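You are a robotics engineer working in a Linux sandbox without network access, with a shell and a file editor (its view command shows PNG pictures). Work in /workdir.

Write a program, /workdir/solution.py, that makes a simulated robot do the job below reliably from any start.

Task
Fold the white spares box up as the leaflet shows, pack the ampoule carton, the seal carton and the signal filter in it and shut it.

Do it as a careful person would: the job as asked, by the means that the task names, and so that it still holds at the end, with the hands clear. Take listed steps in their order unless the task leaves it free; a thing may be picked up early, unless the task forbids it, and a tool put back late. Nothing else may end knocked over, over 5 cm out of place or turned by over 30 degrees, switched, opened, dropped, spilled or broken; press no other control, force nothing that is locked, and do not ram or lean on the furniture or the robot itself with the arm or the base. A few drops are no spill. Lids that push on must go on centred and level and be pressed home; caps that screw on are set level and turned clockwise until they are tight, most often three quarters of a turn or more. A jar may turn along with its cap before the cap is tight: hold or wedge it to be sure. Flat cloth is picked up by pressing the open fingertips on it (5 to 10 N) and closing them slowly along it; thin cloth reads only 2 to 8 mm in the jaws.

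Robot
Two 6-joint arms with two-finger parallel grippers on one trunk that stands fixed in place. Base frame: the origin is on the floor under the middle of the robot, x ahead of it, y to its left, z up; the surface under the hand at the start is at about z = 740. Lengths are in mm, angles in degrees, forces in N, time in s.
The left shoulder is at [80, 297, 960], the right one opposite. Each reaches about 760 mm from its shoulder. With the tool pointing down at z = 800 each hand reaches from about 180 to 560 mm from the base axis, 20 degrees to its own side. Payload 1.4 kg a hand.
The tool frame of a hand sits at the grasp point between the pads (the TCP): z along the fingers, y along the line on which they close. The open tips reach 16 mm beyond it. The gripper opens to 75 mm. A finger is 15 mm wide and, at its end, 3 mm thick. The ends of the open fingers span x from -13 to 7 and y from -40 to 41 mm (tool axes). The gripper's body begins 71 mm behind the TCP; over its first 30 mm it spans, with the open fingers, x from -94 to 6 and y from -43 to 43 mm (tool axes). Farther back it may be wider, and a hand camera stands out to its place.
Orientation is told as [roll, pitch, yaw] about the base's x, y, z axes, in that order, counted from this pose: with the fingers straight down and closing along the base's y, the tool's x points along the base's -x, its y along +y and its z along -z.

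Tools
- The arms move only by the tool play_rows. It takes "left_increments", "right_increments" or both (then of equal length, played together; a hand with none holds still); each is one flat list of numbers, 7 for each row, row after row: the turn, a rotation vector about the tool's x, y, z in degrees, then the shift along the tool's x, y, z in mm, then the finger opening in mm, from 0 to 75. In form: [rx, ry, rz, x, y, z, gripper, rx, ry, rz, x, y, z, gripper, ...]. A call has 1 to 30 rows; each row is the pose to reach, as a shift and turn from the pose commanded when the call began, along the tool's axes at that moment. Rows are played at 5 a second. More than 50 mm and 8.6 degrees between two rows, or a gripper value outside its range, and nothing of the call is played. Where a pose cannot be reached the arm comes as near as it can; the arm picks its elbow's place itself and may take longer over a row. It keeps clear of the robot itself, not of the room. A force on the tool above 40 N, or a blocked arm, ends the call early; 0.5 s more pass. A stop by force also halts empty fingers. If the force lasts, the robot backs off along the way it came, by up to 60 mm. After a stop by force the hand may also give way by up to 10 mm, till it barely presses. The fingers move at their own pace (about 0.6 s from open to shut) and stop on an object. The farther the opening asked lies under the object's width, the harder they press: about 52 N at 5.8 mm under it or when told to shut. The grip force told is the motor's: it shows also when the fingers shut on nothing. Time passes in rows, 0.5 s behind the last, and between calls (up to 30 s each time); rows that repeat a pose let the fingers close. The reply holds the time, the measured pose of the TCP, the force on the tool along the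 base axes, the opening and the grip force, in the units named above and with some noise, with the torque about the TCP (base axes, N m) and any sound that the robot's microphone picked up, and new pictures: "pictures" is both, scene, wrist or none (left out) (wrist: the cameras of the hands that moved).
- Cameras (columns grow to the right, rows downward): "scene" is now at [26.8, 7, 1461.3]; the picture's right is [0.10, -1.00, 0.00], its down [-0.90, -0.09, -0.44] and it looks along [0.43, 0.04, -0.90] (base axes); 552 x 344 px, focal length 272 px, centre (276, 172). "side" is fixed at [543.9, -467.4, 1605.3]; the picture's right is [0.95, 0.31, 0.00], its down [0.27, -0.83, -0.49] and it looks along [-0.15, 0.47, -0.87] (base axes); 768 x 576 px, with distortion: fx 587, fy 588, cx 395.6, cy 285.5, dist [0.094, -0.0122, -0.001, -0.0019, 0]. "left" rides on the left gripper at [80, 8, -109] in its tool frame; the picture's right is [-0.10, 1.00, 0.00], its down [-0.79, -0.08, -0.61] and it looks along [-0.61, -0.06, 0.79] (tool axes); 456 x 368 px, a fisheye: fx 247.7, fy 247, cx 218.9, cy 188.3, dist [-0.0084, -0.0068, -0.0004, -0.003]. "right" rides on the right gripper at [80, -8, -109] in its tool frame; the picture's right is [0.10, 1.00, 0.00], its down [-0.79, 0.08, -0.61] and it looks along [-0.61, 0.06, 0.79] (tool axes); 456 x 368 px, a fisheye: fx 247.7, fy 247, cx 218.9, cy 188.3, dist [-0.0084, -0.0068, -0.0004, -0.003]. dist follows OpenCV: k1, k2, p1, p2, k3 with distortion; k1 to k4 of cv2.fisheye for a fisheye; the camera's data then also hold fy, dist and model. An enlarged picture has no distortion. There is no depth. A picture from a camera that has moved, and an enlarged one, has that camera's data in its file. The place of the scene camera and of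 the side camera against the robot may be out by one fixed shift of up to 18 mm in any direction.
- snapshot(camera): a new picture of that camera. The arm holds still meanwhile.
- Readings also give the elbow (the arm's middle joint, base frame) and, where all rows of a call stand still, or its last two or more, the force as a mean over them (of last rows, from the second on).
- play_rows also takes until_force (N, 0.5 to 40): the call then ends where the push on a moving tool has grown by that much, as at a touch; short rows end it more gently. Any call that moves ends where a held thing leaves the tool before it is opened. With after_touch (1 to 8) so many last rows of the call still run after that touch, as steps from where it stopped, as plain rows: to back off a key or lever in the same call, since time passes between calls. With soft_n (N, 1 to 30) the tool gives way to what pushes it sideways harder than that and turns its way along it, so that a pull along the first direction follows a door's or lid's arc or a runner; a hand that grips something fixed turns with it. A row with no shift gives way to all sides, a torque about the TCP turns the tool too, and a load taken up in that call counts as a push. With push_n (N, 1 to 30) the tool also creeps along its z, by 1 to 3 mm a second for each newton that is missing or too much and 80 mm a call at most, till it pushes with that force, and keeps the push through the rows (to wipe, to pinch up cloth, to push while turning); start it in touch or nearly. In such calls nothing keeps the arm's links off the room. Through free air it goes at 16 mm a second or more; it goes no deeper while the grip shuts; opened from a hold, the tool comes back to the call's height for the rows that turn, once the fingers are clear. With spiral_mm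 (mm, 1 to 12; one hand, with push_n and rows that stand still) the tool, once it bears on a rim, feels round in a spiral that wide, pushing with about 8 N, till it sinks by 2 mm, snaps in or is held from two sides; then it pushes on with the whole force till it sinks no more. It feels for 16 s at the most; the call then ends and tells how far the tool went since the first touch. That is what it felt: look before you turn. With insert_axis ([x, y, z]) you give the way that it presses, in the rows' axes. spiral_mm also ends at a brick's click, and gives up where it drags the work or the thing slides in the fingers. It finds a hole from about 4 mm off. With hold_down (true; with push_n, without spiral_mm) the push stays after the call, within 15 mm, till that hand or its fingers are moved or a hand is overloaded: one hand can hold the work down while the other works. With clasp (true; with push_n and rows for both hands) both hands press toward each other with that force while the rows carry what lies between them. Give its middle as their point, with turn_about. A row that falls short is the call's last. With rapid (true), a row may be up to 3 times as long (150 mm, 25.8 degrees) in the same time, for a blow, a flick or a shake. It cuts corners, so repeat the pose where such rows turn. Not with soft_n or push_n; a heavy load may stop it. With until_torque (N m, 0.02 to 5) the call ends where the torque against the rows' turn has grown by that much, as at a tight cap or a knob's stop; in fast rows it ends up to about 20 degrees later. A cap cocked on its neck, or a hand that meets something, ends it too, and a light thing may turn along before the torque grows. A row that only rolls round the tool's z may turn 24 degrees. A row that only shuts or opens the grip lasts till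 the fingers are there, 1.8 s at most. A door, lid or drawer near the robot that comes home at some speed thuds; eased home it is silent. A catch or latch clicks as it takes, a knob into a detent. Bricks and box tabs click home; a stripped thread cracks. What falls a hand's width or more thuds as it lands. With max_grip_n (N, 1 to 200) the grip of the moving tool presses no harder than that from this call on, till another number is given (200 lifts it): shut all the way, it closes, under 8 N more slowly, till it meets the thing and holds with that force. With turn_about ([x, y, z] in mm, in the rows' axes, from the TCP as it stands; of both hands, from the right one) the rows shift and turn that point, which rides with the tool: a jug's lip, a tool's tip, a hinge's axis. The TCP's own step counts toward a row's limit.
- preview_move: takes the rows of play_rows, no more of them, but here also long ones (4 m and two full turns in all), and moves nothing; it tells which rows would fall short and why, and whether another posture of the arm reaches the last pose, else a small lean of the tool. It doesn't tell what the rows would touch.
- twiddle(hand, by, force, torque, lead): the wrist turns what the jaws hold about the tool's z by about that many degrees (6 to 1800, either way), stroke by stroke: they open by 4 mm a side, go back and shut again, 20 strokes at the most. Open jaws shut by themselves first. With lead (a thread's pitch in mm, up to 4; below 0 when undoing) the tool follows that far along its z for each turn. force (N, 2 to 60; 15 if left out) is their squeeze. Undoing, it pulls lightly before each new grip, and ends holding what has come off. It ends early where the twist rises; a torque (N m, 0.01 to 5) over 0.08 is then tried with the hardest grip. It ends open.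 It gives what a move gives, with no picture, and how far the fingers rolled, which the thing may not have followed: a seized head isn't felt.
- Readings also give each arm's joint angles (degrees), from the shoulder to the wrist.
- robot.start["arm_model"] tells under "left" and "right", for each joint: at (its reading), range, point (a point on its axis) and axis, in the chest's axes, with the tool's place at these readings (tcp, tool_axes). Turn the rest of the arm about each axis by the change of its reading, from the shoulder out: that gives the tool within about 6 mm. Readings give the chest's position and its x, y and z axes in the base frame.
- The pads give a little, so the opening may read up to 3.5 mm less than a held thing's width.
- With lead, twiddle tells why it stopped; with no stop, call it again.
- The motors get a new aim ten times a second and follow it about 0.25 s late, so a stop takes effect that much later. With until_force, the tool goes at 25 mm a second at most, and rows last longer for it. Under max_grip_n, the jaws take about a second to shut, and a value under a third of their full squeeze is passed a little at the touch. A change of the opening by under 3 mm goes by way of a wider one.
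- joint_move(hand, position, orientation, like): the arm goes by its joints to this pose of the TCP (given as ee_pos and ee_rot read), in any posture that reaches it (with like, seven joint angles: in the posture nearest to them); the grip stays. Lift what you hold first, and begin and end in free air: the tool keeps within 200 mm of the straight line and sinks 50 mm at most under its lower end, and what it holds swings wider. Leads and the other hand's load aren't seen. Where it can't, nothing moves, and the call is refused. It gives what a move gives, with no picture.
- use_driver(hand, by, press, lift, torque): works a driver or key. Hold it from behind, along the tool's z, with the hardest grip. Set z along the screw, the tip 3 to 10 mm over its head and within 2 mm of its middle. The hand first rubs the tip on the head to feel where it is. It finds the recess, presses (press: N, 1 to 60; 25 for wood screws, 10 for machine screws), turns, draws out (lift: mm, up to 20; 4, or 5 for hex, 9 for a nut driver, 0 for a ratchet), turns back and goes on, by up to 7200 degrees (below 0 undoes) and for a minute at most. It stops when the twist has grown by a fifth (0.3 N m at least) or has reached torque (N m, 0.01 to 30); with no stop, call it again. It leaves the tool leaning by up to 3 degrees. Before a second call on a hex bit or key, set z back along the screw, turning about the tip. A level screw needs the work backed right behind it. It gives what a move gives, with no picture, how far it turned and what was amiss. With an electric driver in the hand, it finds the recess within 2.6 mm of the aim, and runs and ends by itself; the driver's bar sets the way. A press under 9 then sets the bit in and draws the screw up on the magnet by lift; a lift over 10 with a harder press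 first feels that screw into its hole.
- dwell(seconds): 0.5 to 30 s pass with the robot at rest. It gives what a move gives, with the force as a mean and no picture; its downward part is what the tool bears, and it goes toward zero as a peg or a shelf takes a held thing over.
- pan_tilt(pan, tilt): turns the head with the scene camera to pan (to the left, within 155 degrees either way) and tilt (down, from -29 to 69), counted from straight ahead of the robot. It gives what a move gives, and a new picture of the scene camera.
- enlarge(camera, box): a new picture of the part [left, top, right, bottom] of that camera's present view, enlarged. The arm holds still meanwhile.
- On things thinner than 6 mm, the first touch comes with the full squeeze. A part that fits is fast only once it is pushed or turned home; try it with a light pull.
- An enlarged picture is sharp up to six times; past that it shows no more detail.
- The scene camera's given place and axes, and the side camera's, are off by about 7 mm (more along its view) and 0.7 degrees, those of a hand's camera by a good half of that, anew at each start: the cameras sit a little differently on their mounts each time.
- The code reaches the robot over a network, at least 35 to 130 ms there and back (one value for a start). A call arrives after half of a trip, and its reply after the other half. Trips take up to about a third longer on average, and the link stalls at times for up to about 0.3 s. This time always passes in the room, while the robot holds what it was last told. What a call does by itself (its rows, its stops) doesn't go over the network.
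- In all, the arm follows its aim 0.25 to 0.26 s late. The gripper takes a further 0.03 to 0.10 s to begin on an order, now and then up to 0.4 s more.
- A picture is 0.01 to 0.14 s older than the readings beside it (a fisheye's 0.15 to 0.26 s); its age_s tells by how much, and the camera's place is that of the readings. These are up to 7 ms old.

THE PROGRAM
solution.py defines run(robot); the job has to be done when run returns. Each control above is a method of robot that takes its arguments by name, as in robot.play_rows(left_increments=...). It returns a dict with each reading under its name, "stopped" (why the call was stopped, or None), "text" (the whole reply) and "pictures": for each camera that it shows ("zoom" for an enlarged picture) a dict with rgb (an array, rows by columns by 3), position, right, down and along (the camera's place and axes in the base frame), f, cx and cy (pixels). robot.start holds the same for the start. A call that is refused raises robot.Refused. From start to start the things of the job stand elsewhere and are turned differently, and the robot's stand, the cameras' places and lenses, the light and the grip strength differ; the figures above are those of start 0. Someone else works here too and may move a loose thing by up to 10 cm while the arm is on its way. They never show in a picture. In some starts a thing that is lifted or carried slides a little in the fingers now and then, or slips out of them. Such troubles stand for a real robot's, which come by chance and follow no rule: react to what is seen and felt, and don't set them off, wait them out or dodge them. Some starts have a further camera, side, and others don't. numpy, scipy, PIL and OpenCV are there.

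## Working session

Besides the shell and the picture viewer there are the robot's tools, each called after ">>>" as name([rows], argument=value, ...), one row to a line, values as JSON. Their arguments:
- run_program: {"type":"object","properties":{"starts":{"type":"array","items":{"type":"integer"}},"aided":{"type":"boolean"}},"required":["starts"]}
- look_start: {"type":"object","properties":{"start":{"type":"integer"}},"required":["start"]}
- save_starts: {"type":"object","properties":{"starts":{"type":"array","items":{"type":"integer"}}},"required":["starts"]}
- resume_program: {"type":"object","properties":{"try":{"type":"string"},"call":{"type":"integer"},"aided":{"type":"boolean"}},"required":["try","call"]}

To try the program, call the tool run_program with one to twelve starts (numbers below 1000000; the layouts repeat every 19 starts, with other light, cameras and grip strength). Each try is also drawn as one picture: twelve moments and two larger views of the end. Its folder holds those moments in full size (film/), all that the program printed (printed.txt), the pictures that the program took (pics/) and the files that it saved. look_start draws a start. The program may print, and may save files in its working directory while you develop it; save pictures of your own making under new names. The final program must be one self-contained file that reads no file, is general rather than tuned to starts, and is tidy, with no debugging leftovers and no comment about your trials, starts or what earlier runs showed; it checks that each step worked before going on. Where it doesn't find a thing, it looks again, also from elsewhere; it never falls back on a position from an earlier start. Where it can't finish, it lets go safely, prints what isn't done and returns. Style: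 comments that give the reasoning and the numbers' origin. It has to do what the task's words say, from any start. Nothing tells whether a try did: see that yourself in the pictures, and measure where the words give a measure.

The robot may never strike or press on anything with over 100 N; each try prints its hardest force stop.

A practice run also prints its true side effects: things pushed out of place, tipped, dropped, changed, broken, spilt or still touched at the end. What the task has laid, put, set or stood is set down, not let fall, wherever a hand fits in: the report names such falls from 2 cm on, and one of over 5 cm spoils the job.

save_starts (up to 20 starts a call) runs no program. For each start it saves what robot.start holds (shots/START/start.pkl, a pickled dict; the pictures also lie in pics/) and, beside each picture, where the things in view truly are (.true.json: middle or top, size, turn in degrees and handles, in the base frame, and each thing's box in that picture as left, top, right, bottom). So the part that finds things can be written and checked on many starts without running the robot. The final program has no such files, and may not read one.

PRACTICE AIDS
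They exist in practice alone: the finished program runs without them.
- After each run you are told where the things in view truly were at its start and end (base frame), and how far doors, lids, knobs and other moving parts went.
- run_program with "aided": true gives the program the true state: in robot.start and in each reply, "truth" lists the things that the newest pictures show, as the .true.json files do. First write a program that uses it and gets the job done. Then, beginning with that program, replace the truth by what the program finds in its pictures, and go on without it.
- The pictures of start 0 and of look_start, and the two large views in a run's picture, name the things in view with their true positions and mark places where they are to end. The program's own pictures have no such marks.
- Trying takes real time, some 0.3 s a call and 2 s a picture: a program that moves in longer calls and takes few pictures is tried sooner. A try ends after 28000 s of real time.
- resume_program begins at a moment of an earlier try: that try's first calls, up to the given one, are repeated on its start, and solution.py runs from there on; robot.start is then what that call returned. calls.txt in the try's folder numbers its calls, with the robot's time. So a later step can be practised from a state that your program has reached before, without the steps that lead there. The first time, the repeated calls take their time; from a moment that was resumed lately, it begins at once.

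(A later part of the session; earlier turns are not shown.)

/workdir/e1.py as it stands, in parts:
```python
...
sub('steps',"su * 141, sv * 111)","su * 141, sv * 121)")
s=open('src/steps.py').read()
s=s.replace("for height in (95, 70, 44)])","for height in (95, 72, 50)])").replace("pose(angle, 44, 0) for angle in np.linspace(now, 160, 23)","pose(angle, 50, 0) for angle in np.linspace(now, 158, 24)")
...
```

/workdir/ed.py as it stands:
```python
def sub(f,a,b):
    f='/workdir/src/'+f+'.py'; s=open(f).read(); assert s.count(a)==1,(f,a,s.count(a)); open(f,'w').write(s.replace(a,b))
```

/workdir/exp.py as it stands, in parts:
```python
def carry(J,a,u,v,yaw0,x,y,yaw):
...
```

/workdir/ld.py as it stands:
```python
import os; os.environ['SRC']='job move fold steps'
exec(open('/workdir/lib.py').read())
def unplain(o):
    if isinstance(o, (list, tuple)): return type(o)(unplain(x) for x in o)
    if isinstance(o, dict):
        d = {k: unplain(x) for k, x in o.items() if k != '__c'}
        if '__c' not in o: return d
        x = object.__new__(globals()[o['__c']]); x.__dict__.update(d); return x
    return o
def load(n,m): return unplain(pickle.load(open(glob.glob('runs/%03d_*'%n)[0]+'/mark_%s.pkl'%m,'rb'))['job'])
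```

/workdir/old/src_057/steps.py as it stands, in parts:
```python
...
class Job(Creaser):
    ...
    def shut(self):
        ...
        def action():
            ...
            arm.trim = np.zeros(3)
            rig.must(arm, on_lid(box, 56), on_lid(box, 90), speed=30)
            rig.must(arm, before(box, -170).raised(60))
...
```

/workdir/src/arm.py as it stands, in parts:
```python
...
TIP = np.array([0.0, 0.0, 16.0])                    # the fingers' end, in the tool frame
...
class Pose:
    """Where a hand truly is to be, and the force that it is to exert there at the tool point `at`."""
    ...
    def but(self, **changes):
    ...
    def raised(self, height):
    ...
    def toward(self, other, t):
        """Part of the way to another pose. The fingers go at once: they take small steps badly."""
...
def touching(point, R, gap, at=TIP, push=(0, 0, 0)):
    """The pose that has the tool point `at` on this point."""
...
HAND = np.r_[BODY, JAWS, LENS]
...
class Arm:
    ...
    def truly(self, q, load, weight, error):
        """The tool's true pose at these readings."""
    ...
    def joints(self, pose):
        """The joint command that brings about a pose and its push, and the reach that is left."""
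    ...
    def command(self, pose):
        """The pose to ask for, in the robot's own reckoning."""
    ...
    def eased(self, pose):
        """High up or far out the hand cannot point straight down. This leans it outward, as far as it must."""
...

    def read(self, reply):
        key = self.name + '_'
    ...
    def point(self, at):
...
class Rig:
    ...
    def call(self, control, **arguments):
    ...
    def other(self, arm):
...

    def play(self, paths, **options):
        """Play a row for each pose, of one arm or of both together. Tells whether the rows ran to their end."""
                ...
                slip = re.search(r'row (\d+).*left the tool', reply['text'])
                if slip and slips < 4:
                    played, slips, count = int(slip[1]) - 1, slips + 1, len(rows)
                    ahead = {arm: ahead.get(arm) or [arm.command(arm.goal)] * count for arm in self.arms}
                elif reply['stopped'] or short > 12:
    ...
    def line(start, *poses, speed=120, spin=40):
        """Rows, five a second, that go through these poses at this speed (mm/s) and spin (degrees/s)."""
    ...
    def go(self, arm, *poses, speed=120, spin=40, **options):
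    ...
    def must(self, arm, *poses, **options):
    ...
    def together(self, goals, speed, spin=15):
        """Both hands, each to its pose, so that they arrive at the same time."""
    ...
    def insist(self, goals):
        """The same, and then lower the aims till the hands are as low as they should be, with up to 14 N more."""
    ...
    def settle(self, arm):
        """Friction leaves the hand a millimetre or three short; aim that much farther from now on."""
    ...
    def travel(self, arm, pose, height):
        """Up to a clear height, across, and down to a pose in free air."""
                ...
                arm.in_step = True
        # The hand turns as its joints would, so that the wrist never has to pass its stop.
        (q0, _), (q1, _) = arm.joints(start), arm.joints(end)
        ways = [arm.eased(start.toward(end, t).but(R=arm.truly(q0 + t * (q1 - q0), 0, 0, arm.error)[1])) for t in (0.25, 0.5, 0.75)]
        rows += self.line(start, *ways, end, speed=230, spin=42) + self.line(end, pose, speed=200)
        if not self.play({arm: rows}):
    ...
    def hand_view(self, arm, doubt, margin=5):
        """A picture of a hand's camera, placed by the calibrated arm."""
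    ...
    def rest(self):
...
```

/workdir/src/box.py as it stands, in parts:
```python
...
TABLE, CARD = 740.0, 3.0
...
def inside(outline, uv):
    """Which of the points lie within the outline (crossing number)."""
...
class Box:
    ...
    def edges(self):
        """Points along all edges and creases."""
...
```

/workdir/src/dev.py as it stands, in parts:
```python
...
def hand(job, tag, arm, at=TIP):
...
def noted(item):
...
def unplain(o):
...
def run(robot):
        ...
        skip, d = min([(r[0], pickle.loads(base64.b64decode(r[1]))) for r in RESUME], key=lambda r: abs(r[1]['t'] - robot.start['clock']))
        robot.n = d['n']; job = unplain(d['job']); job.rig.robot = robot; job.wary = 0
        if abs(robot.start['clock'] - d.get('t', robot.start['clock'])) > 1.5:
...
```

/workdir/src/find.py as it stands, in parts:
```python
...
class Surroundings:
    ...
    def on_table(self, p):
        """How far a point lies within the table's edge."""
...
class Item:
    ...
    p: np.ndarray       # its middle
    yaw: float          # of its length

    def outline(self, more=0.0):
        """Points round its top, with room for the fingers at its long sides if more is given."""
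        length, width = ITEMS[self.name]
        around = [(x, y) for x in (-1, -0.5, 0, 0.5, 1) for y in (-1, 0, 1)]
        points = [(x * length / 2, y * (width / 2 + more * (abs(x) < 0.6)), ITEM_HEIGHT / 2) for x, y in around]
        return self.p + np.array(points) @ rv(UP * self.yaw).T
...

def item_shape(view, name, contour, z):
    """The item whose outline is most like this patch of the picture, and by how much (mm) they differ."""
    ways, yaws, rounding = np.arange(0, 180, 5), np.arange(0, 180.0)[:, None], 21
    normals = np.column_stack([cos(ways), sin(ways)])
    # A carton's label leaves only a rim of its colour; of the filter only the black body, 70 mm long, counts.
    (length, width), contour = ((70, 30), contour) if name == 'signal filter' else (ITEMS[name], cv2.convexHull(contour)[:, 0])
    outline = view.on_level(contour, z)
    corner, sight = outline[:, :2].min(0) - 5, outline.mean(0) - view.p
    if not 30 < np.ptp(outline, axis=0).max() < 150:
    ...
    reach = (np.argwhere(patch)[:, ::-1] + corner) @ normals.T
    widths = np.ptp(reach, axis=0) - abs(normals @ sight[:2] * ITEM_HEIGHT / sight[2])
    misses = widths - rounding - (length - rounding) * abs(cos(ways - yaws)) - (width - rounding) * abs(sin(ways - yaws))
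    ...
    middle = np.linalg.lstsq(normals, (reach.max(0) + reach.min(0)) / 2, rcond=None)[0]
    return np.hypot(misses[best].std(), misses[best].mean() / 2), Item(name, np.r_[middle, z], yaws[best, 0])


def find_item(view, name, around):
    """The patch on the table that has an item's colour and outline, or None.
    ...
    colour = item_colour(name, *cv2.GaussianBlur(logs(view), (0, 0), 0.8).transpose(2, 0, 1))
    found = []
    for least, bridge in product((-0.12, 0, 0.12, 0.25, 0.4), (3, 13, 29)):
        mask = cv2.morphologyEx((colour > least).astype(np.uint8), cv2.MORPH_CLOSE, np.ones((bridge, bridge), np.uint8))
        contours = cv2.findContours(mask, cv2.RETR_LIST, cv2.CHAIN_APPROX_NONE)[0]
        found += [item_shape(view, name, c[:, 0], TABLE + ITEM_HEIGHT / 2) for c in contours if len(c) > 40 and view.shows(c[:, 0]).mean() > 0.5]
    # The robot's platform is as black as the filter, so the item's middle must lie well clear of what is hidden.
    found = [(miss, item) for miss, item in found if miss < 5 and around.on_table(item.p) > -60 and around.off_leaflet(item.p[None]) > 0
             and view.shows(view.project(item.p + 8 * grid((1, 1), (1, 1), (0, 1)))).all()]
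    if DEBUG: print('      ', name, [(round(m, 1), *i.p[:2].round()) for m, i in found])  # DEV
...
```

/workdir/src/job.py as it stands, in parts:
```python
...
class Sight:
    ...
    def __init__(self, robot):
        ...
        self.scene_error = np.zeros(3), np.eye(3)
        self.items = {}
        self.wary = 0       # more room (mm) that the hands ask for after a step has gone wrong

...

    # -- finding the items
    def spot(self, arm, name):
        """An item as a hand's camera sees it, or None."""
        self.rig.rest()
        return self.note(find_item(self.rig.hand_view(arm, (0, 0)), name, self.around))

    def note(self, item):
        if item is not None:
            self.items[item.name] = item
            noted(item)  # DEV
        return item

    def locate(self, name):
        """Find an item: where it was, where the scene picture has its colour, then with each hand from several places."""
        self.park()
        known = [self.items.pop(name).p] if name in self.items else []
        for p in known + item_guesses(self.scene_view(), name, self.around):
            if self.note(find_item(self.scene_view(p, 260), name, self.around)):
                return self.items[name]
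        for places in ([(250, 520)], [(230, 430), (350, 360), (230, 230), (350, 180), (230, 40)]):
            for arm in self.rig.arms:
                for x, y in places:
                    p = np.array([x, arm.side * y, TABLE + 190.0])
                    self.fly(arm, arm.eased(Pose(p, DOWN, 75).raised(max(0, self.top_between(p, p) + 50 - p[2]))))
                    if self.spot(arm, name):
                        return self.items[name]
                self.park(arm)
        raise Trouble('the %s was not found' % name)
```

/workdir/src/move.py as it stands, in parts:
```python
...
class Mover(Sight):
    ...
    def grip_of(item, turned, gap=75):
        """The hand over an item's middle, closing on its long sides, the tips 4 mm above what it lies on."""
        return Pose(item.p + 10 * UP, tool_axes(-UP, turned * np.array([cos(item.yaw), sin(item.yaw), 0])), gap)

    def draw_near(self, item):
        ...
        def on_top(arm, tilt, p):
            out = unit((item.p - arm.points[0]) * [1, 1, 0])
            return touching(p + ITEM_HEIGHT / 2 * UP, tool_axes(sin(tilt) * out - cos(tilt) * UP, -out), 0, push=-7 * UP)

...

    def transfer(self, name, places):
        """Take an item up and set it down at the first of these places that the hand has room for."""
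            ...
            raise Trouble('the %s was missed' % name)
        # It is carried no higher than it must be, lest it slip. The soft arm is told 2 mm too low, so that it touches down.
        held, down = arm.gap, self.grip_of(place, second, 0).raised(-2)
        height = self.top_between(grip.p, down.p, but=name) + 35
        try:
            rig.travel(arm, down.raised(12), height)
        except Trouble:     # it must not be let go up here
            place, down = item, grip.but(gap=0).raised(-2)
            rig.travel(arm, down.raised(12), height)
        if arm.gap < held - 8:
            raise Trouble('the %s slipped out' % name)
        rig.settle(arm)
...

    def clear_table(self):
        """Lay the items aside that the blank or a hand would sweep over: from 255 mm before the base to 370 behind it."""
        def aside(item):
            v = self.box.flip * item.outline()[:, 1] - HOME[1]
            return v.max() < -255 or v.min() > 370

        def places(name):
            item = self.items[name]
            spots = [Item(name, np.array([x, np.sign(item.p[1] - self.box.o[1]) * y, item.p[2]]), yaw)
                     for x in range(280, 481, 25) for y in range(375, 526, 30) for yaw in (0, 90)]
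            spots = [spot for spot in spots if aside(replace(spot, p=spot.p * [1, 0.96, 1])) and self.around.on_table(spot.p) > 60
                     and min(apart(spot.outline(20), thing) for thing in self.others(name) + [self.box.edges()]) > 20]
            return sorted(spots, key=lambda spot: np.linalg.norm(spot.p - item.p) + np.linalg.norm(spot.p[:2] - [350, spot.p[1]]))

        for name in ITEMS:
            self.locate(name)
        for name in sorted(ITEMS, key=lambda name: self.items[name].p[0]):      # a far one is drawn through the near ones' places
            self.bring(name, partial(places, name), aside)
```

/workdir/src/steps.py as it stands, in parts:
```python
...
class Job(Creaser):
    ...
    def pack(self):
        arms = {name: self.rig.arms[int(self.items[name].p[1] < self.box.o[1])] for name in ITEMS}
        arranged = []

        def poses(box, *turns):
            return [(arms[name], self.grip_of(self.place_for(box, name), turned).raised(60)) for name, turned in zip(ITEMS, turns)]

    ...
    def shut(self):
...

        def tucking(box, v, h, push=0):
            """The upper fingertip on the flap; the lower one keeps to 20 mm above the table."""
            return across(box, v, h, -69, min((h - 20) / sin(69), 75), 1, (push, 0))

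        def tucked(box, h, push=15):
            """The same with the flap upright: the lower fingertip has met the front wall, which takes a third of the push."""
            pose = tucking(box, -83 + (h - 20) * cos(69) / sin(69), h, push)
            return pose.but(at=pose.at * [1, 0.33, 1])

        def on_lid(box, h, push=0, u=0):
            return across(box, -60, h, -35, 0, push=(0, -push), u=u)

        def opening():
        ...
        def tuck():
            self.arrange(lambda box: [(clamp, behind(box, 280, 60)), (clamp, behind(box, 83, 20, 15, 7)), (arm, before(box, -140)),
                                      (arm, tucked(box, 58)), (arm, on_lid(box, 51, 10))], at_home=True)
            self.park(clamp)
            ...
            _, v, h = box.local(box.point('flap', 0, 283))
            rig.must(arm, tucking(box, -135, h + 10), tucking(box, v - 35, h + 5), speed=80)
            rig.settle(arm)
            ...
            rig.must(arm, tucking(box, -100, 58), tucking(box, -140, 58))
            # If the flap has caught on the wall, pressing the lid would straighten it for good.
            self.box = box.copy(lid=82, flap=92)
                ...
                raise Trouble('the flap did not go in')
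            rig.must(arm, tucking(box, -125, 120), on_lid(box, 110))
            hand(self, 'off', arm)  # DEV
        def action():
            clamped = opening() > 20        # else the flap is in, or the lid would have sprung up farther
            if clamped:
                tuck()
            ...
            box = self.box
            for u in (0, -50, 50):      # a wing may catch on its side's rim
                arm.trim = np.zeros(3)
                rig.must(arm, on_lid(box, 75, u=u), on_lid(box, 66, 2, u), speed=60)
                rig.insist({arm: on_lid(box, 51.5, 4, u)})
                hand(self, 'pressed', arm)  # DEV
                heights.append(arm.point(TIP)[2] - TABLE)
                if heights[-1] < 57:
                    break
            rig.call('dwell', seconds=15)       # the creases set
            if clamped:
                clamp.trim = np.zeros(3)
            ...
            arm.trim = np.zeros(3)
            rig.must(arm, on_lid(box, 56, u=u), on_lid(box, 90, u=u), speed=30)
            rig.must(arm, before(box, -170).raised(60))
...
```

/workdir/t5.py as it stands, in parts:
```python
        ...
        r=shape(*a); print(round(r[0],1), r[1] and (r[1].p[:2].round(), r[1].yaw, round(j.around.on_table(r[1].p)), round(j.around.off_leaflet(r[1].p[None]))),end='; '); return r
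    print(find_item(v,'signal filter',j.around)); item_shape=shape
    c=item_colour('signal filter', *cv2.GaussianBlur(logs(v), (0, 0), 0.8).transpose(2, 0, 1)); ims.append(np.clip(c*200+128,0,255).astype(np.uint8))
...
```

```bash
cd /workdir; for f in runs/0[56]*_start*/log.txt; do n=$(grep -c '^pressed' $f); [ $n -gt 1 ] && echo $f $(grep '^pressed' $f | sed -E 's/.* \[ *([-0-9.]+) +[-0-9.]+ +([-0-9.]+) ?\] F.*lid=([0-9]+).*/u\1:h\2:l\3/' | head -7 | cut -c1-22); done; python3 - <<'E'
from ed import sub
# ---- items that have fallen on their side; not the others
sub('find', '''    yaw: float          # of its length

    def outline(self, more=0.0):
        """Points round its top, with room for the fingers at its long sides if more is given."""
        length, width = ITEMS[self.name]
''', '''    yaw: float          # of its length
    height: float = ITEM_HEIGHT     # or its width, if it has fallen on its side

    def outline(self, more=0.0):
        """Points round its top, with room for the fingers at its long sides if more is given."""
        length, width = ITEMS[self.name]
''')
sub('find', "y * (width / 2 + more * (abs(x) < 0.6)), ITEM_HEIGHT / 2)", "y * (width / 2 + more * (abs(x) < 0.6)), self.height / 2)")
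sub('find', 'def item_shape(view, name, contour, z):', 'def item_shape(view, name, contour, height):')
sub('find', '''    ways, yaws, rounding = np.arange(0, 180, 5), np.arange(0, 180.0)[:, None], 21
    normals''', '''    ways, yaws, z = np.arange(0, 180, 5), np.arange(0, 180.0)[:, None], TABLE + height / 2
    normals''')
sub('find', '''    outline = view.on_level(contour, z)
''', '''    width, rounding = (width, 21) if height == ITEM_HEIGHT else (ITEM_HEIGHT, 15)
    outline = view.on_level(contour, z)
''')
sub('find', "sight[:2] * ITEM_HEIGHT / sight[2]", "sight[:2] * height / sight[2]")
sub('find', "Item(name, np.r_[middle, z], yaws[best, 0])", "Item(name, np.r_[middle, z], yaws[best, 0], height)")
sub('find', "def find_item(view, name, around):", "def find_item(view, name, around, others=(), fallen=False):")
sub('find', '''    found = []
    for least, bridge''', '''    found, heights = [], (ITEM_HEIGHT, ITEMS[name][1])[:1 + fallen]
    for least, bridge''')
sub('find', '''item_shape(view, name, c[:, 0], TABLE + ITEM_HEIGHT / 2) for c in contours if len(c) > 40 and view.shows(c[:, 0]).mean() > 0.5]
    # The robot's platform is as black as the filter, so the item's middle must lie well clear of what is hidden.
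''', '''item_shape(view, name, c[:, 0], height) for c in contours if len(c) > 40 and view.shows(c[:, 0]).mean() > 0.5 for height in heights]
    # The robot's platform is as black as the filter, and in a dim light so is the blue carton: its middle must lie clear of both.
''')
sub('find', "grid((1, 1), (1, 1), (0, 1)))).all()]", "grid((1, 1), (1, 1), (0, 1)))).all() and all(np.linalg.norm(item.p - p) > 20 for p in others)]")
sub('job', "        self.items = {}\n", "        self.items, self.fallen = {}, set()\n")
s=open('src/job.py').read(); i=s.index('    # -- finding the items')
s=s[:i]+'''    # -- finding the items
    def note(self, view, name):
        """An item as a view shows it, or None."""
        item = find_item(view, name, self.around, [other.p for other in self.items.values() if other.name != name], name in self.fallen)
        if item is not None:
            self.items[name] = item
            noted(item)  # DEV
        return item

    def spot(self, arm, name):
        self.rig.rest()
        return self.note(self.rig.hand_view(arm, (0, 0)), name)

    def locate(self, name):
        """Find an item: where it was, where the scene picture has its colour, then with each hand from several places."""
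        def by_scene(places):
            return any(self.note(self.scene_view(p, 260), name) for p in places)

        def by_hand(arm, places):
            for x, y in places:
                p = np.array([x, arm.side * y, TABLE + 190.0])
                self.fly(arm, arm.eased(Pose(p, DOWN, 75).raised(max(0, self.top_between(p, p) + 50 - p[2]))))
                if self.spot(arm, name):
                    return True
            self.park(arm)

        self.park()
        known, corner = [self.items.pop(name).p] if name in self.items else [], [(250, 520)]        # which a parked hand hides
        if not (by_scene(known) or any(by_hand(arm, corner) for arm in self.rig.arms for p in known if arm.side * p[1] > 400)
                or by_scene(item_guesses(self.scene_view(), name, self.around))
                or any(by_hand(arm, places) for places in (corner, [(230, 430), (350, 360), (230, 230), (350, 180), (230, 40)]) for arm in self.rig.arms)):
            raise Trouble('the %s was not found' % name)
'''
open('src/job.py','w').write(s)

# ---- carrying
sub('arm', '''    def read(self, reply):''', '''    def ways(self, start, end, count):
        """So many poses on the line from one to another. The hand turns as its joints would, so that the wrist never has to pass its stop."""
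        (q0, _), (q1, _) = self.joints(start), self.joints(end)
        return [start.toward(end, t).but(R=self.truly(q0 + t * (q1 - q0), 0, 0, self.error)[1]) for t in np.arange(1, count + 1) / (count + 1)]

    def read(self, reply):''')
sub('arm', '''        # The hand turns as its joints would, so that the wrist never has to pass its stop.
        (q0, _), (q1, _) = arm.joints(start), arm.joints(end)
        ways = [arm.eased(start.toward(end, t).but(R=arm.truly(q0 + t * (q1 - q0), 0, 0, arm.error)[1])) for t in (0.25, 0.5, 0.75)]
        rows += self.line(start, *ways, end,''', '''        rows += self.line(start, *map(arm.eased, arm.ways(start, end, 3)), end,''')
sub('arm', "def play(self, paths, **options):", "def play(self, paths, laden=False, **options):")
sub('arm', '''                if slip and slips < 4:
                    played, slips, count = int(slip[1]) - 1, slips + 1, len(rows)
                    ahead = {arm: ahead.get(arm) or [arm.command(arm.goal)] * count for arm in self.arms}''', '''                if slip and slips < 4 and not laden:
                    played, slips, count = int(slip[1]) - 1, slips + 1, max(map(len, ahead.values()))
                    ahead = {arm: ahead.get(arm) or [arm.command(arm.goal)] * count for arm in self.arms}''')
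sub('move', "return Pose(item.p + 10 * UP, tool_axes(", "return Pose(item.p + (20 - item.height / 2) * UP, tool_axes(")
sub('move', "touching(p + ITEM_HEIGHT / 2 * UP,", "touching(p + item.height / 2 * UP,")
sub('move', '''    def transfer(self, name, places):''', '''    def carry(self, arm, name, pose):
        """Bring a held item to a pose, round the leaflet's corner and nowhere higher than it must be. Tells whether it got there."""
        ways, bulk = arm.ways(arm.goal, pose, 11), np.r_[HAND, grid((50, 25), (35, 35), (20, 40))]
        for way in ways:
            while self.around.off_leaflet(way.p + bulk @ way.R.T) < 15:
                way.p = way.p - 10 * self.around.R[:, 0]
        legs = [(ends, self.top_between(ends[0].p, ends[1].p, but=name)) for ends in zip([arm.goal] + ways, ways + [pose])]
        path = [arm.eased(end.but(gap=0).raised(top + 35 - end.p[2])) for ends, top in legs for end in ends]        # 15 mm of air under it
        return self.rig.go(arm, *path, pose, speed=110, laden=True)

    def transfer(self, name, places):''')
sub('move', '''        # It is carried no higher than it must be, lest it slip. The soft arm is told 2 mm too low, so that it touches down.
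        held, down = arm.gap, self.grip_of(place, second, 0).raised(-2)
        height = self.top_between(grip.p, down.p, but=name) + 35
        try:
            rig.travel(arm, down.raised(12), height)
        except Trouble:     # it must not be let go up here
            place, down = item, grip.but(gap=0).raised(-2)
            rig.travel(arm, down.raised(12), height)
        if arm.gap < held - 8:
            raise''', '''        held, down = arm.gap, self.grip_of(place, second, 0).raised(-2)      # a little too low, so that the soft arm touches down
        arm.trim = np.zeros(3)
        if not self.carry(arm, name, down.raised(12)) and arm.gap > held - 8:       # it must not be let go up here
            place, down = item, grip.but(gap=0).raised(-2)
            rig.travel(arm, down.raised(12), self.top_between(arm.p, down.p, but=name) + 35)
        if arm.gap < held - 8:
            self.fallen.add(name)
            item.p[:2] = arm.p[:2]
            raise''')
sub('move', '''        """Lay the items aside that the blank or a hand would sweep over: from 255 mm before the base to 370 behind it."""
        def aside(item):
            v = self.box.flip * item.outline()[:, 1] - HOME[1]
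            return v.max() < -255 or v.min() > 370

        def places(name):
            item = self.items[name]
            spots = [Item(name, np.array([x, np.sign(item.p[1] - self.box.o[1]) * y, item.p[2]]), yaw)
                     for x in range(280, 481, 25) for y in range(375, 526, 30) for yaw in (0, 90)]
            spots = [spot for spot in spots if aside(replace(spot, p=spot.p * [1, 0.96, 1])) and self.around.on_table(spot.p) > 60
                     and min(apart(spot.outline(20), thing) for thing in self.others(name) + [self.box.edges()]) > 20]
            return sorted(spots, key=lambda spot: np.linalg.norm(spot.p - item.p) + np.linalg.norm(spot.p[:2] - [350, spot.p[1]]))

        for name in ITEMS:
            self.locate(name)
        for name in sorted(ITEMS, key=lambda name: self.items[name].p[0]):      # a far one is drawn through the near ones' places
''', '''        """Lay the items out 255 mm or more before the base, where neither the blank nor a hand will sweep over them.

        Those at the lid's end go there too, or they would have to be carried high over the raised lid.
        """
        flip = self.box.flip

        def aside(item):
            return (flip * item.outline()[:, 1]).max() < HOME[1] - 255

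        def places(name):
            """The last ones are on the blank, where one hand can leave an item for the other."""
            item, z = self.items[name], TABLE + ITEM_HEIGHT / 2
            spots = [Item(name, np.array([x, -flip * y, z]), yaw) for x in range(230, 531, 25) for y in range(365, 606, 20) for yaw in (0, 90)]
            spots = [spot for spot in spots if aside(replace(spot, p=spot.p * [1, 0.96, 1])) and apart(spot.outline(20), self.box.edges()) > 20]
            spots.sort(key=lambda spot: np.linalg.norm(spot.p - item.p) + abs(spot.p[0] - 350))
            spots += [Item(name, np.array([x, 0, z + CARD]), yaw) for x in (350, 380, 320, 410) for yaw in (0, 90)]
            return [spot for spot in spots if self.around.on_table(spot.p) > 60 and all(apart(spot.outline(20), thing) > 20 for thing in self.others(name))]

        for name in ITEMS:
            self.locate(name)
        # A far one is drawn through the near ones' places.
        for name in sorted(ITEMS, key=lambda name: (flip * self.items[name].p[1] > 0, self.items[name].p[0])):
''')
sub('steps', '''        arms = {name: self.rig.arms[int(self.items[name].p[1] < self.box.o[1])] for name in ITEMS}
        arranged = []

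        def poses(box, *turns):
            return [(arms[name], self''', '''        arranged = []

        def poses(box, *turns):
            return [(self.hands[0], self''')

# ---- the tuck
sub('steps', '''        def tucking(box, v, h, push=0):
            """The upper fingertip on the flap; the lower one keeps to 20 mm above the table."""
            return across(box, v, h, -69, min((h - 20) / sin(69), 75), 1, (push, 0))

        def tucked(box, h, push=15):
            """The same with the flap upright: the lower fingertip has met the front wall, which takes a third of the push."""
            pose = tucking(box, -83 + (h - 20) * cos(69) / sin(69), h, push)
            return pose.but(at=pose.at * [1, 0.33, 1])

        def on_lid(box, h, push=0, u=0):
            return across(box, -60, h, -35, 0, push=(0, -push), u=u)
''', '''        def tucking(box, v, h, span, push=(0, 0)):
            """The upper fingertip on the flap. The other is lower by the span, and 20 mm farther out."""
            return across(box, v, h, -np.degrees(np.arctan2(span, 20)), np.hypot(span, 20), 1, push)

        def tucked(box, h, span, push=18):
            """The same with the flap pushed in: the lower fingertip has met the front wall, which takes a third of the push."""
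            pose = tucking(box, -63, h, span, (push, -1))
            return pose.but(at=pose.at * [1, 0.33, 1])

        def on_lid(box, h, push=0):
            return across(box, -60, h, -35, 0, push=(0, -push))

        def height(hand, finger):
            return hand.point([0, self.box.flip * finger * hand.gap / 2, 16])[2] - TABLE
''')
sub('steps', "(arm, tucked(box, 58)), (arm, on_lid(box, 51, 10))]", "(arm, tucked(box, 87, 72)), (arm, tucked(box, 52, 30)), (arm, on_lid(box, 51, 10))]")
s=open('src/steps.py').read(); i=s.index("            rig.must(arm, tucking(box, -135, h + 10)"); k=s.index("            # If the flap has caught")
s=s[:i]+'''            span = min(h - 43, 72)
            rig.must(arm, tucking(box, -135, h + 10, span), tucking(box, v - 35, h + 5, span), speed=80)
            rig.settle(arm)
            # The finger swings the flap in, 28 mm from its crease. A push of over 3 N downward would drag the lid down too early.
            arc = [tucking(box, v - 30 * cos(t), h - 28 * sin(t), span, (push * sin(t), -push * cos(t))) for t, push in ((30, 0), (50, 2.5), (70, 6))]
            for pose in *arc, tucked(box, h - 28, span):
                rig.together({clamp: behind(box, 83, 36, pose.push @ box.R[:, 1], 4), arm: pose}, 30)
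                hand(self, 'swing', arm, [0, box.flip * arm.gap / 2, 16])  # DEV
            # Now both lower fingertips stick on their walls. The upper ones go down in step, till the flap's end is 10 mm inside.
            lead = 0
            for h in np.arange(52, height(arm, 1) - 3, 6)[::-1]:
                tilt = min(11 + np.degrees(np.arcsin((h + 26 - 49.5) / 153)), 36)       # the lid is open by the clamp's tilt less 11 degrees
                span = np.clip(h - height(arm, -1), 25, 72)
                rig.together({clamp: behind(box, 83, tilt - lead, 18, 8), arm: tucked(box, h, span)}, 30)
                lead = np.clip(lead + (height(clamp, -1) - 36 - 75 * sin(tilt)) / 1.2, 0, 8)        # a degree is 1.2 mm
                hand(self, 'tuck %d low %.0f clamp %.0f lead %.1f' % (h, height(arm, -1), height(clamp, -1), lead), arm, [0, box.flip * arm.gap / 2, 16])  # DEV
            rig.together({clamp: behind(box, 83, 19 - lead, 3, 8), arm: tucked(box, 52, span, 3)}, 30)
            arm.trim = np.zeros(3)
            rig.must(arm, tucking(box, -100, 75, span), tucking(box, -140, 58, 38))
'''+s[k:]
open('src/steps.py','w').write(s)
sub('steps', "rig.must(arm, tucking(box, -125, 120), on_lid(box, 110))", "rig.must(arm, tucking(box, -125, 120, 38), on_lid(box, 110))")
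sub('steps', '''            clamped = opening() > 20        # else the flap is in, or the lid would have sprung up farther
''', '''            clamped = opening() > 20 or heights[-1] > 57        # else the flap is in, and the lid has only sprung up a little
''')
sub('steps', '''            for u in (0, -50, 50):      # a wing may catch on its side's rim
                arm.trim = np.zeros(3)
                rig.must(arm, on_lid(box, 75, u=u), on_lid(box, 66, 2, u), speed=60)
                rig.insist({arm: on_lid(box, 51.5, 4, u)})
                hand(self, 'pressed', arm)  # DEV
                heights.append(arm.point(TIP)[2] - TABLE)
                if heights[-1] < 57:
                    break
            rig.call('dwell', seconds=15)       # the creases set
''', '''            rig.must(arm, on_lid(box, 75), on_lid(box, 66, 2), speed=60)
            rig.insist({arm: on_lid(box, 51.5, 4)})
            hand(self, 'pressed', arm)  # DEV
            heights.append(height(arm, 0))
            if heights[-1] > 57:
                raise Trouble('the lid did not go down')
            rig.call('dwell', seconds=15)       # the creases set
''')
sub('steps', "on_lid(box, 56, u=u), on_lid(box, 90, u=u)", "on_lid(box, 56), on_lid(box, 90)")
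sub('steps', "def height(hand, finger):\n            return hand.point([0, self.box.flip * finger * hand.gap / 2, 16])", "def height(which, finger):\n            return which.point([0, self.box.flip * finger * which.gap / 2, 16])")
sub('dev', "job.wary = 0", "job.wary = 0; job.fallen = set()")
E
grep -n "def grid" -A4 src/*.py; cat mk | head -30
```

```text
runs/056_start16/log.txt u0.2:h60.7:l88 u-2.4:h61.4:l86 u1.8:h62.:l90 u0.6:h61.6:l89
runs/057_start16/log.txt u-0.4:h48.6:l94 u-2.8:h54.7:l94 u-4.3:h54.7:l94
runs/057_start28/log.txt u4.:h68.1:l86 u-1.9:h52.3:l92
runs/058_start27/log.txt u-1.:h52.4:l93 u-1.9:h48.6:l70 u1.6:h52.6:l84 u-3.9:h46.7:l58
runs/058_start33/log.txt u-2.6:h53.8:l91 u-1.9:h53.6:l92 u-2.4:h54.8:l90 u-2.3:h53.7:l88 u-3.2:h53.7:l90
runs/059_start20/log.txt u0.1:h53.5:l92 u-1.9:h46.7:l57 u-2.7:h45.7:l57 u-2.7:h46.8:l57 u0.7:h46.3:l57
runs/062_start41/log.txt u5.4:h82.1:l80 u-34.8:h79.7:l80 u47.6:h78.1:l80 u8.1:h82.5:l80 u-40.6:h77.1:l80 u50.4:h74.2:l80 u6.6:h83.2:l80
src/see.py:218:def grid(*spans):
src/see.py-219-    """All combinations of steps from -limit to limit, for each (limit, step)."""
src/see.py-220-    return np.stack(np.meshgrid(*[step * np.arange(-round(limit / step), round(limit / step) + 1) for limit, step in spans]), -1).reshape(-1, len(spans))
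src/see.py-221-
src/see.py-222-
#!/usr/bin/env python3
# usage: mk [file.py...] [RUNNUMBER[/START]:mark[:stage]] [LAST=stage] [QUIET=1] [KEEP=1]
import sys,glob,base64,pickle,os
os.chdir('/workdir')
fs=[a for a in sys.argv[1:] if a.endswith('.py')]; res=[]; opt=dict(LAST='',QUIET='',KEEP='')
for a in sys.argv[1:]:
    if '=' in a: k,v=a.split('='); opt[k]=v
    elif ':' in a:
        n,m,*stg=a.split(':'); n,_,st=n.partition('/'); d=glob.glob('runs/%03d_start%s'%(int(n),st or '*'))[0]; b=open(d+'/mark_%s.pkl'%m,'rb').read()
        res.append((stg[0] if stg else m,base64.b64encode(b).decode())); print('try',d,'call',pickle.loads(b)['n'])
src=''.join(open(f).read() for f in ['src/%s.py'%n for n in open('src/ORDER').read().split()]+fs)+'RESUME = %r\n'%res+''.join('%s = %r\n'%kv for kv in opt.items())
compile(src,'solution.py','exec'); open('solution.py','w').write(src)
```

```bash
cd /workdir; python3 - <<'E'
from ed import sub
sub('move', "grid((50, 25), (35, 35), (20, 40))", "grid((50, 25), (35, 35), (0, 1))")
E
./mk; sed -i "s/print(find_item(v,'signal filter',j.around))/print(find_item(v,'signal filter',j.around,(),True))/; s/r=shape(\*a); print.*return r/r=shape(*a); return r/" t5.py; python3 t5.py | cut -c1-250
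cat > t6.py <<'E'
import sys,time; __name__='x'; exec(open('rg.py').read())
log=lambda *a:None
for d in sorted(glob.glob('runs/058_start*')+glob.glob('runs/062_start*'),key=lambda d:int(d.split('start')[1])%19):
    try: j=unplain(pickle.load(open(d+'/mark_raise_sides.pkl','rb'))['job'])
    except Exception: continue
    out=[]
    def bring(name,places,done):
        item=j.items[name]
        if done(item): out.append('%s(%d,%d)'%(name[:3],*item.p[:2])); return
        t=time.time(); ps=places(); arm=j.rig.arms[j.box.flip>0]
        ok=[p for p in ps if abs(p.p[1])>100 and max(min(j.room(arm,j.grip_of(p,tn).raised(u)) for u in (0,60)) for tn in (1,-1))>6]
        rel=[p for p in ps if abs(p.p[1])<100 and all(max(min(j.room(a,j.grip_of(p,tn).raised(u)) for u in (0,60)) for tn in (1,-1))>6 for a in j.rig.arms)]
        out.append('%s %d/%d rel%d'%(name[:3],len(ok),len(ps),len(rel)))
        if ok: j.items[name]=ok[0]; out.append('->(%d,%d,%d)'%(*ok[0].p[:2],ok[0].yaw))
    j.bring=bring; j.locate=lambda n:None; j.clear_table(); T_=j.around.table[:,0]
    print(int(d.split('start')[1])%19,*out,'table x%d y%d..%d'%(T_[:,0].min(),T_[:,1].min(),T_[:,1].max()))
E
python3 t6.py
```

```text
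       signal filter [(np.float64(3.4), np.float64(520.0), np.float64(395.0)), (np.float64(3.4), np.float64(520.0), np.float64(395.0))]
Item(name='signal filter', p=array([519.89, 394.66, 755.  ]), yaw=np.float64(78.0), height=30)
       signal filter [(np.float64(3.4), np.float64(520.0), np.float64(394.0)), (np.float64(3.4), np.float64(520.0), np.float64(394.0))]
Item(name='signal filter', p=array([520.03, 394.49, 755.  ]), yaw=np.float64(78.0), height=30)
0 sig(346,397) amp 66/84 rel8 ->(455,385,0) sea 42/57 rel8 ->(355,505,90) table x204 y-581..604
1 amp(355,-375) sea(452,-375) sig 0/8 rel8 table x165 y-473..679
1 amp(357,-374) sea(453,-375) sig 61/100 rel8 ->(355,-465,0) table x169 y-677..679
2 amp(330,-374) sig(331,-360) sea(456,-375) table x151 y-527..655
3 sea(359,-374) amp(455,-406) sig 0/8 rel8 table x170 y-473..679
4 sea(427,-431) amp(492,-396) sig 19/29 rel8 ->(330,-385,0) table x231 y-569..622
4 sea(403,-451) amp(562,-377) sig 14/31 rel6 ->(305,-405,0) table x210 y-587..595
5 sea(389,-396) amp(482,-435) sig 7/15 rel7 ->(280,-365,0) table x179 y-566..619
6 amp(358,-375) sea(502,-354) sig 50/65 rel8 ->(355,-465,0) table x213 y-578..613
7 amp(356,-374) sea(457,-374) sig 0/8 rel8 table x180 y-467..679
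8 sea(299,-380) amp(406,-373) sig 33/52 rel8 ->(355,-465,0) table x210 y-560..622
8 sea(315,-381) amp(430,-375) sig 69/111 rel8 ->(355,-485,0) table x228 y-680..622
9 amp(354,-374) sea(462,-432) sig 50/65 rel6 ->(355,-465,0) table x261 y-635..550
10 amp(355,-419) sea(658,-368) sig 75/113 rel8 ->(455,-385,0) table x222 y-674..511
11 amp(327,-480) sea(353,-374) sig 64/93 rel8 ->(455,-365,0) table x210 y-617..571
12 sea(323,-374) amp(437,-436) sig 9/20 rel8 ->(330,-465,0) table x213 y-569..613
13 amp(354,-374) sea(457,-374) sig 1/10 rel8 ->(530,-445,90) table x213 y-521..655
14 amp(328,-375) sea(427,-374) sig 45/66 rel7 ->(355,-465,0) table x180 y-566..616
15 sea(359,-433) amp(430,-386) sig 38/59 rel8 ->(280,-365,0) table x170 y-611..571
15 sea(359,-434) amp(433,-392) sig 35/54 rel8 ->(355,-525,0) table x166 y-620..568
16 amp(345,-421) sea(630,-354) sig 64/97 rel8 ->(455,-365,0) table x216 y-614..577
17 amp(356,-374) sea(454,-373) sig 0/8 rel8 table x207 y-503..679
18 amp(305,-374) sea(486,-485) sig 37/55 rel8 ->(430,-365,0) table x191 y-653..529
```

```bash
cd /workdir; python3 - <<'E'
from ed import sub
s=open('src/move.py').read(); i=s.index('    def clear_table(self):')
s=s[:i]+'''    def clear_table(self):
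        """Lay the items aside that the blank or a hand would sweep over: from 255 mm before the base to 370 behind it.

        As far as there is room they all go before it. From behind they would have to be carried high over the raised lid.
        """
        flip, z = self.box.flip, TABLE + ITEM_HEIGHT / 2

        def aside(end, item, margin=0):
            return (end * (flip * item.outline()[:, 1] - HOME[1])).min() > margin + (370 if end > 0 else 255)

        def free(arm, spots):
            return [spot for spot in spots if all(apart(spot.outline(18), thing) > 12 for thing in self.others(spot.name))
                    and min(map(self.around.on_table, spot.outline())) > 25
                    and self.roomiest(lambda turned: [(arm, self.grip_of(spot, turned).raised(up)) for up in (0, 60)], [(1,), (-1,)], 6)[0]]

        def places(name, end):
            """Those next to the robot first, so that room is left. The last are on the blank, where one hand can pass an item to the other."""
            arm, item = self.rig.arms[end * flip < 0], self.items[name]
            spots = [Item(name, np.array([x, arm.side * y, z]), yaw) for x in range(270, 531, 20) for y in range(365, 566, 20) for yaw in (90, 0)]
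            spots = free(arm, [spot for spot in spots if aside(end, spot, 12) and apart(spot.outline(20), self.box.edges()) > 20])
            spots.sort(key=lambda spot: spot.outline()[:, 0].max() + 0.3 * np.linalg.norm(spot.p - item.p))
            return spots and spots + free(arm, [Item(name, np.array([x, 0, z + CARD]), yaw) for x in (350, 380, 320, 410) for yaw in (0, 90)])

        for name in ITEMS:
            self.locate(name)
        # A far one is drawn through the near ones' places.
        for name in sorted(ITEMS, key=lambda name: (flip * self.items[name].p[1] > 0, self.items[name].p[0])):
            end = -1 if aside(-1, self.items[name]) or places(name, -1) else 1
            self.bring(name, partial(places, name, end), partial(aside, end))
'''
open('src/move.py','w').write(s)
sub('steps', '''        arranged = []

        def poses(box, *turns):
            return [(self.hands[0], self''', '''        arms = {name: self.rig.arms[int(self.items[name].p[1] < self.box.o[1])] for name in ITEMS}
        arranged = []

        def poses(box, *turns):
            return [(arms[name], self''')
E
./mk; cat > t6.py <<'E'
import sys,time,re; __name__='x'; exec(open('rg.py').read())
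log=lambda *a:None; seen_=set()
for d in sorted(glob.glob('runs/058_start*')+glob.glob('runs/062_start*'),key=lambda d:int(d.split('start')[1])%19):
    try: j=unplain(pickle.load(open(d+'/mark_raise_sides.pkl','rb'))['job'])
    except Exception: continue
    L=int(d.split('start')[1])%19
    if L in seen_: continue
    seen_.add(L); j.items={}
    for l in open(d+'/log.txt'):
        m=re.match(r'\s+item (\w+ \w+) \[\s*([-\d.]+)\s+([-\d.]+)\s*\] ([\d.]+)',l)
        if m and m[1] not in j.items: j.items[m[1]]=Item(m[1],np.array([float(m[2]),float(m[3]),750]),float(m[4]))
    out=[]; t=time.time()
    def bring(name,places,done):
        item=j.items[name]; out.append('%s(%d,%d)'%(name[:3],*item.p[:2]))
        if done(item): return
        ps=places(); out.append('n%d'%len(ps))
        if ps: j.items[name]=ps[0]; out.append('->(%d,%d,%d)'%(*ps[0].p[:2],ps[0].yaw))
    j.bring=bring; j.locate=lambda n:None; j.clear_table()
    print(L,*out,'%.1fs'%(time.time()-t))
E
python3 t6.py
```

```text
0 sig(346,397) amp(318,-244) n108 ->(330,505,90) sea(460,-330) n111 ->(270,365,0) 1.0s
1 amp(339,-276) n57 ->(270,-385,90) sea(491,-206) n60 ->(350,-385,90) sig(465,441) n28 ->(430,-385,90) 1.1s
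2 amp(270,-292) n118 ->(270,-385,90) sig(276,-279) n97 ->(350,-385,90) sea(490,-271) n67 ->(410,-365,0) 1.5s
3 sea(260,-192) n77 ->(270,-385,90) amp(277,-288) n45 ->(350,-385,90) sig(326,504) n30 ->(430,-385,90) 1.1s
4 sea(427,-431) amp(587,-357) n45 ->(290,-385,90) sig(367,404) n33 ->(350,-485,90) 0.7s
5 sea(389,-396) amp(496,-289) n55 ->(290,-385,90) sig(257,423) n56 ->(350,-485,90) 0.8s
6 sea(502,-354) amp(611,-188) n122 ->(290,-385,90) sig(431,373) n91 ->(370,-385,90) 1.0s
7 amp(377,-214) n60 ->(270,-385,90) sea(465,-187) n57 ->(350,-385,90) sig(425,438) n32 ->(430,-385,90) 1.1s
8 sea(299,-380) amp(438,-267) n112 ->(330,-485,90) sig(333,396) n85 ->(390,-385,90) 1.0s
9 sea(463,-432) amp(476,-339) n82 ->(330,-385,90) sig(471,348) n64 ->(330,-505,90) 0.9s
10 amp(355,-419) sea(658,-368) sig(464,266) n95 ->(350,-525,90) 0.5s
11 amp(327,-480) sea(479,-346) n135 ->(270,-385,90) sig(637,232) n113 ->(390,-385,90) 1.1s
12 amp(437,-436) sea(599,-202) n69 ->(270,-385,90) sig(291,431) n32 ->(350,-385,90) 0.7s
13 amp(333,-296) n124 ->(290,-385,90) sea(602,-202) n93 ->(370,-385,90) sig(473,401) n52 ->(370,-465,0) 1.4s
14 amp(323,-359) n157 ->(290,-385,90) sea(594,-231) n137 ->(330,-485,90) sig(391,368) n95 ->(370,-385,90) 1.7s
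15 amp(430,-386) sea(547,-317) n127 ->(270,-385,90) sig(476,381) n87 ->(330,-465,90) 1.0s
16 amp(345,-421) sea(630,-354) sig(492,326) n98 ->(270,-385,90) 0.5s
17 amp(311,-228) n105 ->(270,-385,90) sea(488,-236) n87 ->(350,-385,90) sig(553,412) n46 ->(430,-385,90) 1.3s
18 amp(249,-369) n109 ->(270,-385,90) sea(486,-485) sig(364,246) n87 ->(350,-385,90) 0.9s
```

```bash
cd /workdir; ./mk 58/20:shut 62/53:shut 62/57:shut QUIET=1
```

```text
try runs/058_start20 call 809
try runs/062_start53 call 996
try runs/062_start57 call 925
```

>>> resume_program(try="runs/062_start53", call=0, aided=true)

```text
refused: call: 1 to 1099 in that try
```

>>> resume_program(try="runs/062_start53", call=996, aided=true)

```text
start 53: the program ran to its end; ended at 1771 s after 62 calls; force stops 1, the hardest at 40 N; side effects: none; picture: runs/063_start53/film.png
truly, at the start (base frame, mm): white spares box middle [334.0, -111.0, 741.0], turned 21.0 degrees; ampoule carton middle [431.0, -394.0, 750.0], turned 133.0 degrees; white spares box inside top [334.0, -109.0, 743.0], turned 21.0 degrees; seal carton middle [548.0, -324.0, 750.0], turned -176.0 degrees; signal filter middle [471.0, 377.0, 750.0], turned 148.0 degrees; white spares box lid middle [259.0, 82.0, 741.0], turned to -0.0 degrees (shut 90.0, open 0.0); white spares box back wall middle [296.0, -12.0, 741.0], turned to -0.0 degrees (shut 90.0, open 0.0); white spares box left lid wing middle [151.0, 42.0, 741.0], turned to 0.0 degrees (shut 90.0, open 0.0); white spares box left back ear middle [179.0, -58.0, 741.0], turned to 0.0 degrees (shut 90.0, open 0.0); white spares box right lid wing middle [366.0, 126.0, 741.0], turned to 0.0 degrees (shut 90.0, open 0.0); white spares box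 right back ear middle [413.0, 33.0, 741.0], turned to 0.0 degrees (shut 90.0, open 0.0); white spares box lid flap middle [224.0, 171.0, 741.0], turned to 0.0 degrees (shut 90.0, open 0.0); white spares box left side middle [217.0, -156.0, 741.0], turned to 0.0 degrees (shut 90.0, open 0.0); white spares box right side middle [451.0, -65.0, 741.0], turned to 0.0 degrees (shut 90.0, open 0.0); white spares box front wall middle [373.0, -209.0, 741.0], turned to -0.0 degrees (shut 90.0, open 0.0); white spares box left front ear middle [256.0, -256.0, 741.0], turned to -0.0 degrees (shut 90.0, open 0.0)
truly, at the end (base frame, mm): white spares box middle [366.0, -72.0, 741.0], turned -3.0 degrees; ampoule carton middle [387.0, -98.0, 753.0], turned 178.0 degrees; white spares box inside top [367.0, -71.0, 743.0], turned -3.0 degrees; seal carton middle [390.0, -35.0, 753.0], turned 175.0 degrees; signal filter middle [310.0, -63.0, 753.0], turned 87.0 degrees
truly, parts that move: white spares box lid turns from 90 (shut) to 0 (open) degrees: -0 at the start, -0.2 to 94.9 on the way, 94.9 at the end; white spares box back wall turns from 90 (shut) to 0 (open) degrees: -0 at the start, -1.8 to 91.3 on the way, 87.6 at the end; white spares box left lid wing turns from 90 (shut) to 0 (open) degrees: 0 at the start, 0 to 167.1 on the way, 92.3 at the end; white spares box left back ear turns from 90 (shut) to 0 (open) degrees: 0 at the start, -19.3 to 158.5 on the way, 90 at the end; white spares box right lid wing turns from 90 (shut) to 0 (open) degrees: 0 at the start, 0 to 166.6 on the way, 88.9 at the end; white spares box right back ear turns from 90 (shut) to 0 (open) degrees: 0 at the start, -16.3 to 157.1 on the way, 89.8 at the end; white spares box lid flap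 turns from 90 (shut) to 0 (open) degrees: 0 at the start, 0 to 120.5 on the way, 84.8 at the end; white spares box left side turns from 90 (shut) to 0 (open) degrees: 0 at the start, 0 to 144.5 on the way, 89.7 at the end
```

```bash
cd /workdir; cat > lt <<'E'
#!/bin/bash
# compact view of the shutting: lt RUN/START [N]
d=$(ls -d /workdir/runs/$(printf %03d ${1%/*})_start${1#*/})
grep -E '^(clamped|tuck|swing r|swing l.* fw|TROUBLE|pressed|END)' <(awk '/MARK shut/{delete a;n=0} {a[n++]=$0} END{for(i=0;i<n;i++)print a[i]}' $d/log.txt) | sed -E -e 's/ (s[-+]|fe[-+]|be[-+]|top|iw|fw|w[-+])=[-0-9]+\??//g' -e 's/ +/ /g' -e 's/ t[0-9]+ \[ ?[-0-9.]+ / [/' -e 's/F \[ ?[-0-9.]+ /F[/' -e 's/ g ([0-9.]+) [0-9.]+/ g\1/' -e 's/ \| [0-9]+ ([-0-9]+) .*/ y\1/' | cut -c1-120 | head -${2:-30}
E
chmod +x lt; ./lt 63/53; grep look runs/063_start53/log.txt | cut -c1-260
```

```text
clamped l [20.9 35.4] F[1.6 2.4] g74.7 bw=91 lid=62 fl=56 y-74
swing r [-81.9 100.1] F[-0. 0.2] g75.3 bw=91 lid=64 fl=56 y-74
swing r [-76.3 90.1] F[-2.2 1.7] g75.3 bw=90 lid=66 fl=70 y-73
swing r [-63.5 82.5] F[-5. -2.2] g75.3 bw=88 lid=68 fl=96 y-72
swing r [-59. 83.2] F[-15.2 -0.5] g75.4 bw=91 lid=64 fl=110 y-73
tuck 76 low 13 clamp 73 lead 0.0 r [-59.5 75.2] F[-13.8 5.2] g66.6 bw=91 lid=68 fl=114 y-73
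tuck 70 low 12 clamp 70 lead 0.0 r [-60. 67.4] F[-15.2 0.7] g60.2 bw=91 lid=70 fl=116 y-72
tuck 64 low 12 clamp 70 lead 0.7 r [-59.9 63.2] F[-16.3 2.4] g55.9 bw=91 lid=72 fl=118 y-72
tuck 58 low 12 clamp 66 lead 0.5 r [-60. 56.3] F[-14.1 2.6] g49.4 bw=91 lid=74 fl=120 y-72
tuck 52 low 11 clamp 64 lead 0.7 r [-59.7 49.8] F[-16.3 2. ] g44.0 bw=91 lid=77 fl=120 y-71
pressed r [-65.8 43.8] F[1.1 2.1] g0.1 bw=88 lid=95 fl=85 y-72
END t1758 fl=85 y-72
  look1 69/189 13/63 617/664 [369.5 -76.2   1. ] y-1.5 fw=90 top=83 iw=99 bw=44 lid=20 fl=55 s-=87 fe-=90 be-=92 w-=91 s+=92 fe+=92 be+=89 w+=92   TRUE s-=89 s+=90 fe-=90 fe+=90 be-=91 be+=88 fw=90 top=80 iw=99 bw=44 lid=19 | 369 -80 741 y-2 t0
  look2 100/156 36/85 242/266 [370.  -73.2   1.3] y-1.5 fw=90 top=82 iw=98 bw=90 lid=64 fl=54 s-=87 fe-=90 be-=92 w-=91 s+=92 fe+=92 be+=89 w+=92   TRUE fe-=90 fe+=90 be-=101 be+=101 fw=90 top=81 iw=98 bw=91 lid=62 w+=89 fl=56 | 369 -74 741 y-2 t0
  look3 92/123 155/182 239/286 [367.9 -69.1   0.5] y-2.1 fw=88 top=82 iw=98 bw=91 lid=87 fl=67 s-=86 fe-=90 be-=92 w-=91 s+=92 fe+=93 be+=89 w+=92   TRUE fe+=90 be-=92 be+=92 fw=90 top=81 iw=98 bw=88 lid=90 w-=92 w+=89 fl=89 | 367 -72 741 y-3 t0
  look4 83/173 148/183 298/365 [370.8 -75.9  -0.1] y-2.1 fw=90 top=82 iw=98 bw=85 lid=96? fl=55? s-=87 fe-=90 be-=92 w-=91 s+=92 fe+=93 be+=89 w+=92   TRUE s-=90 s+=90 fe-=90 fe+=90 fw=90 top=81 iw=98 lid=95 w-=92 w+=89 fl=85 | 366 -72 741 y-3 t0
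```

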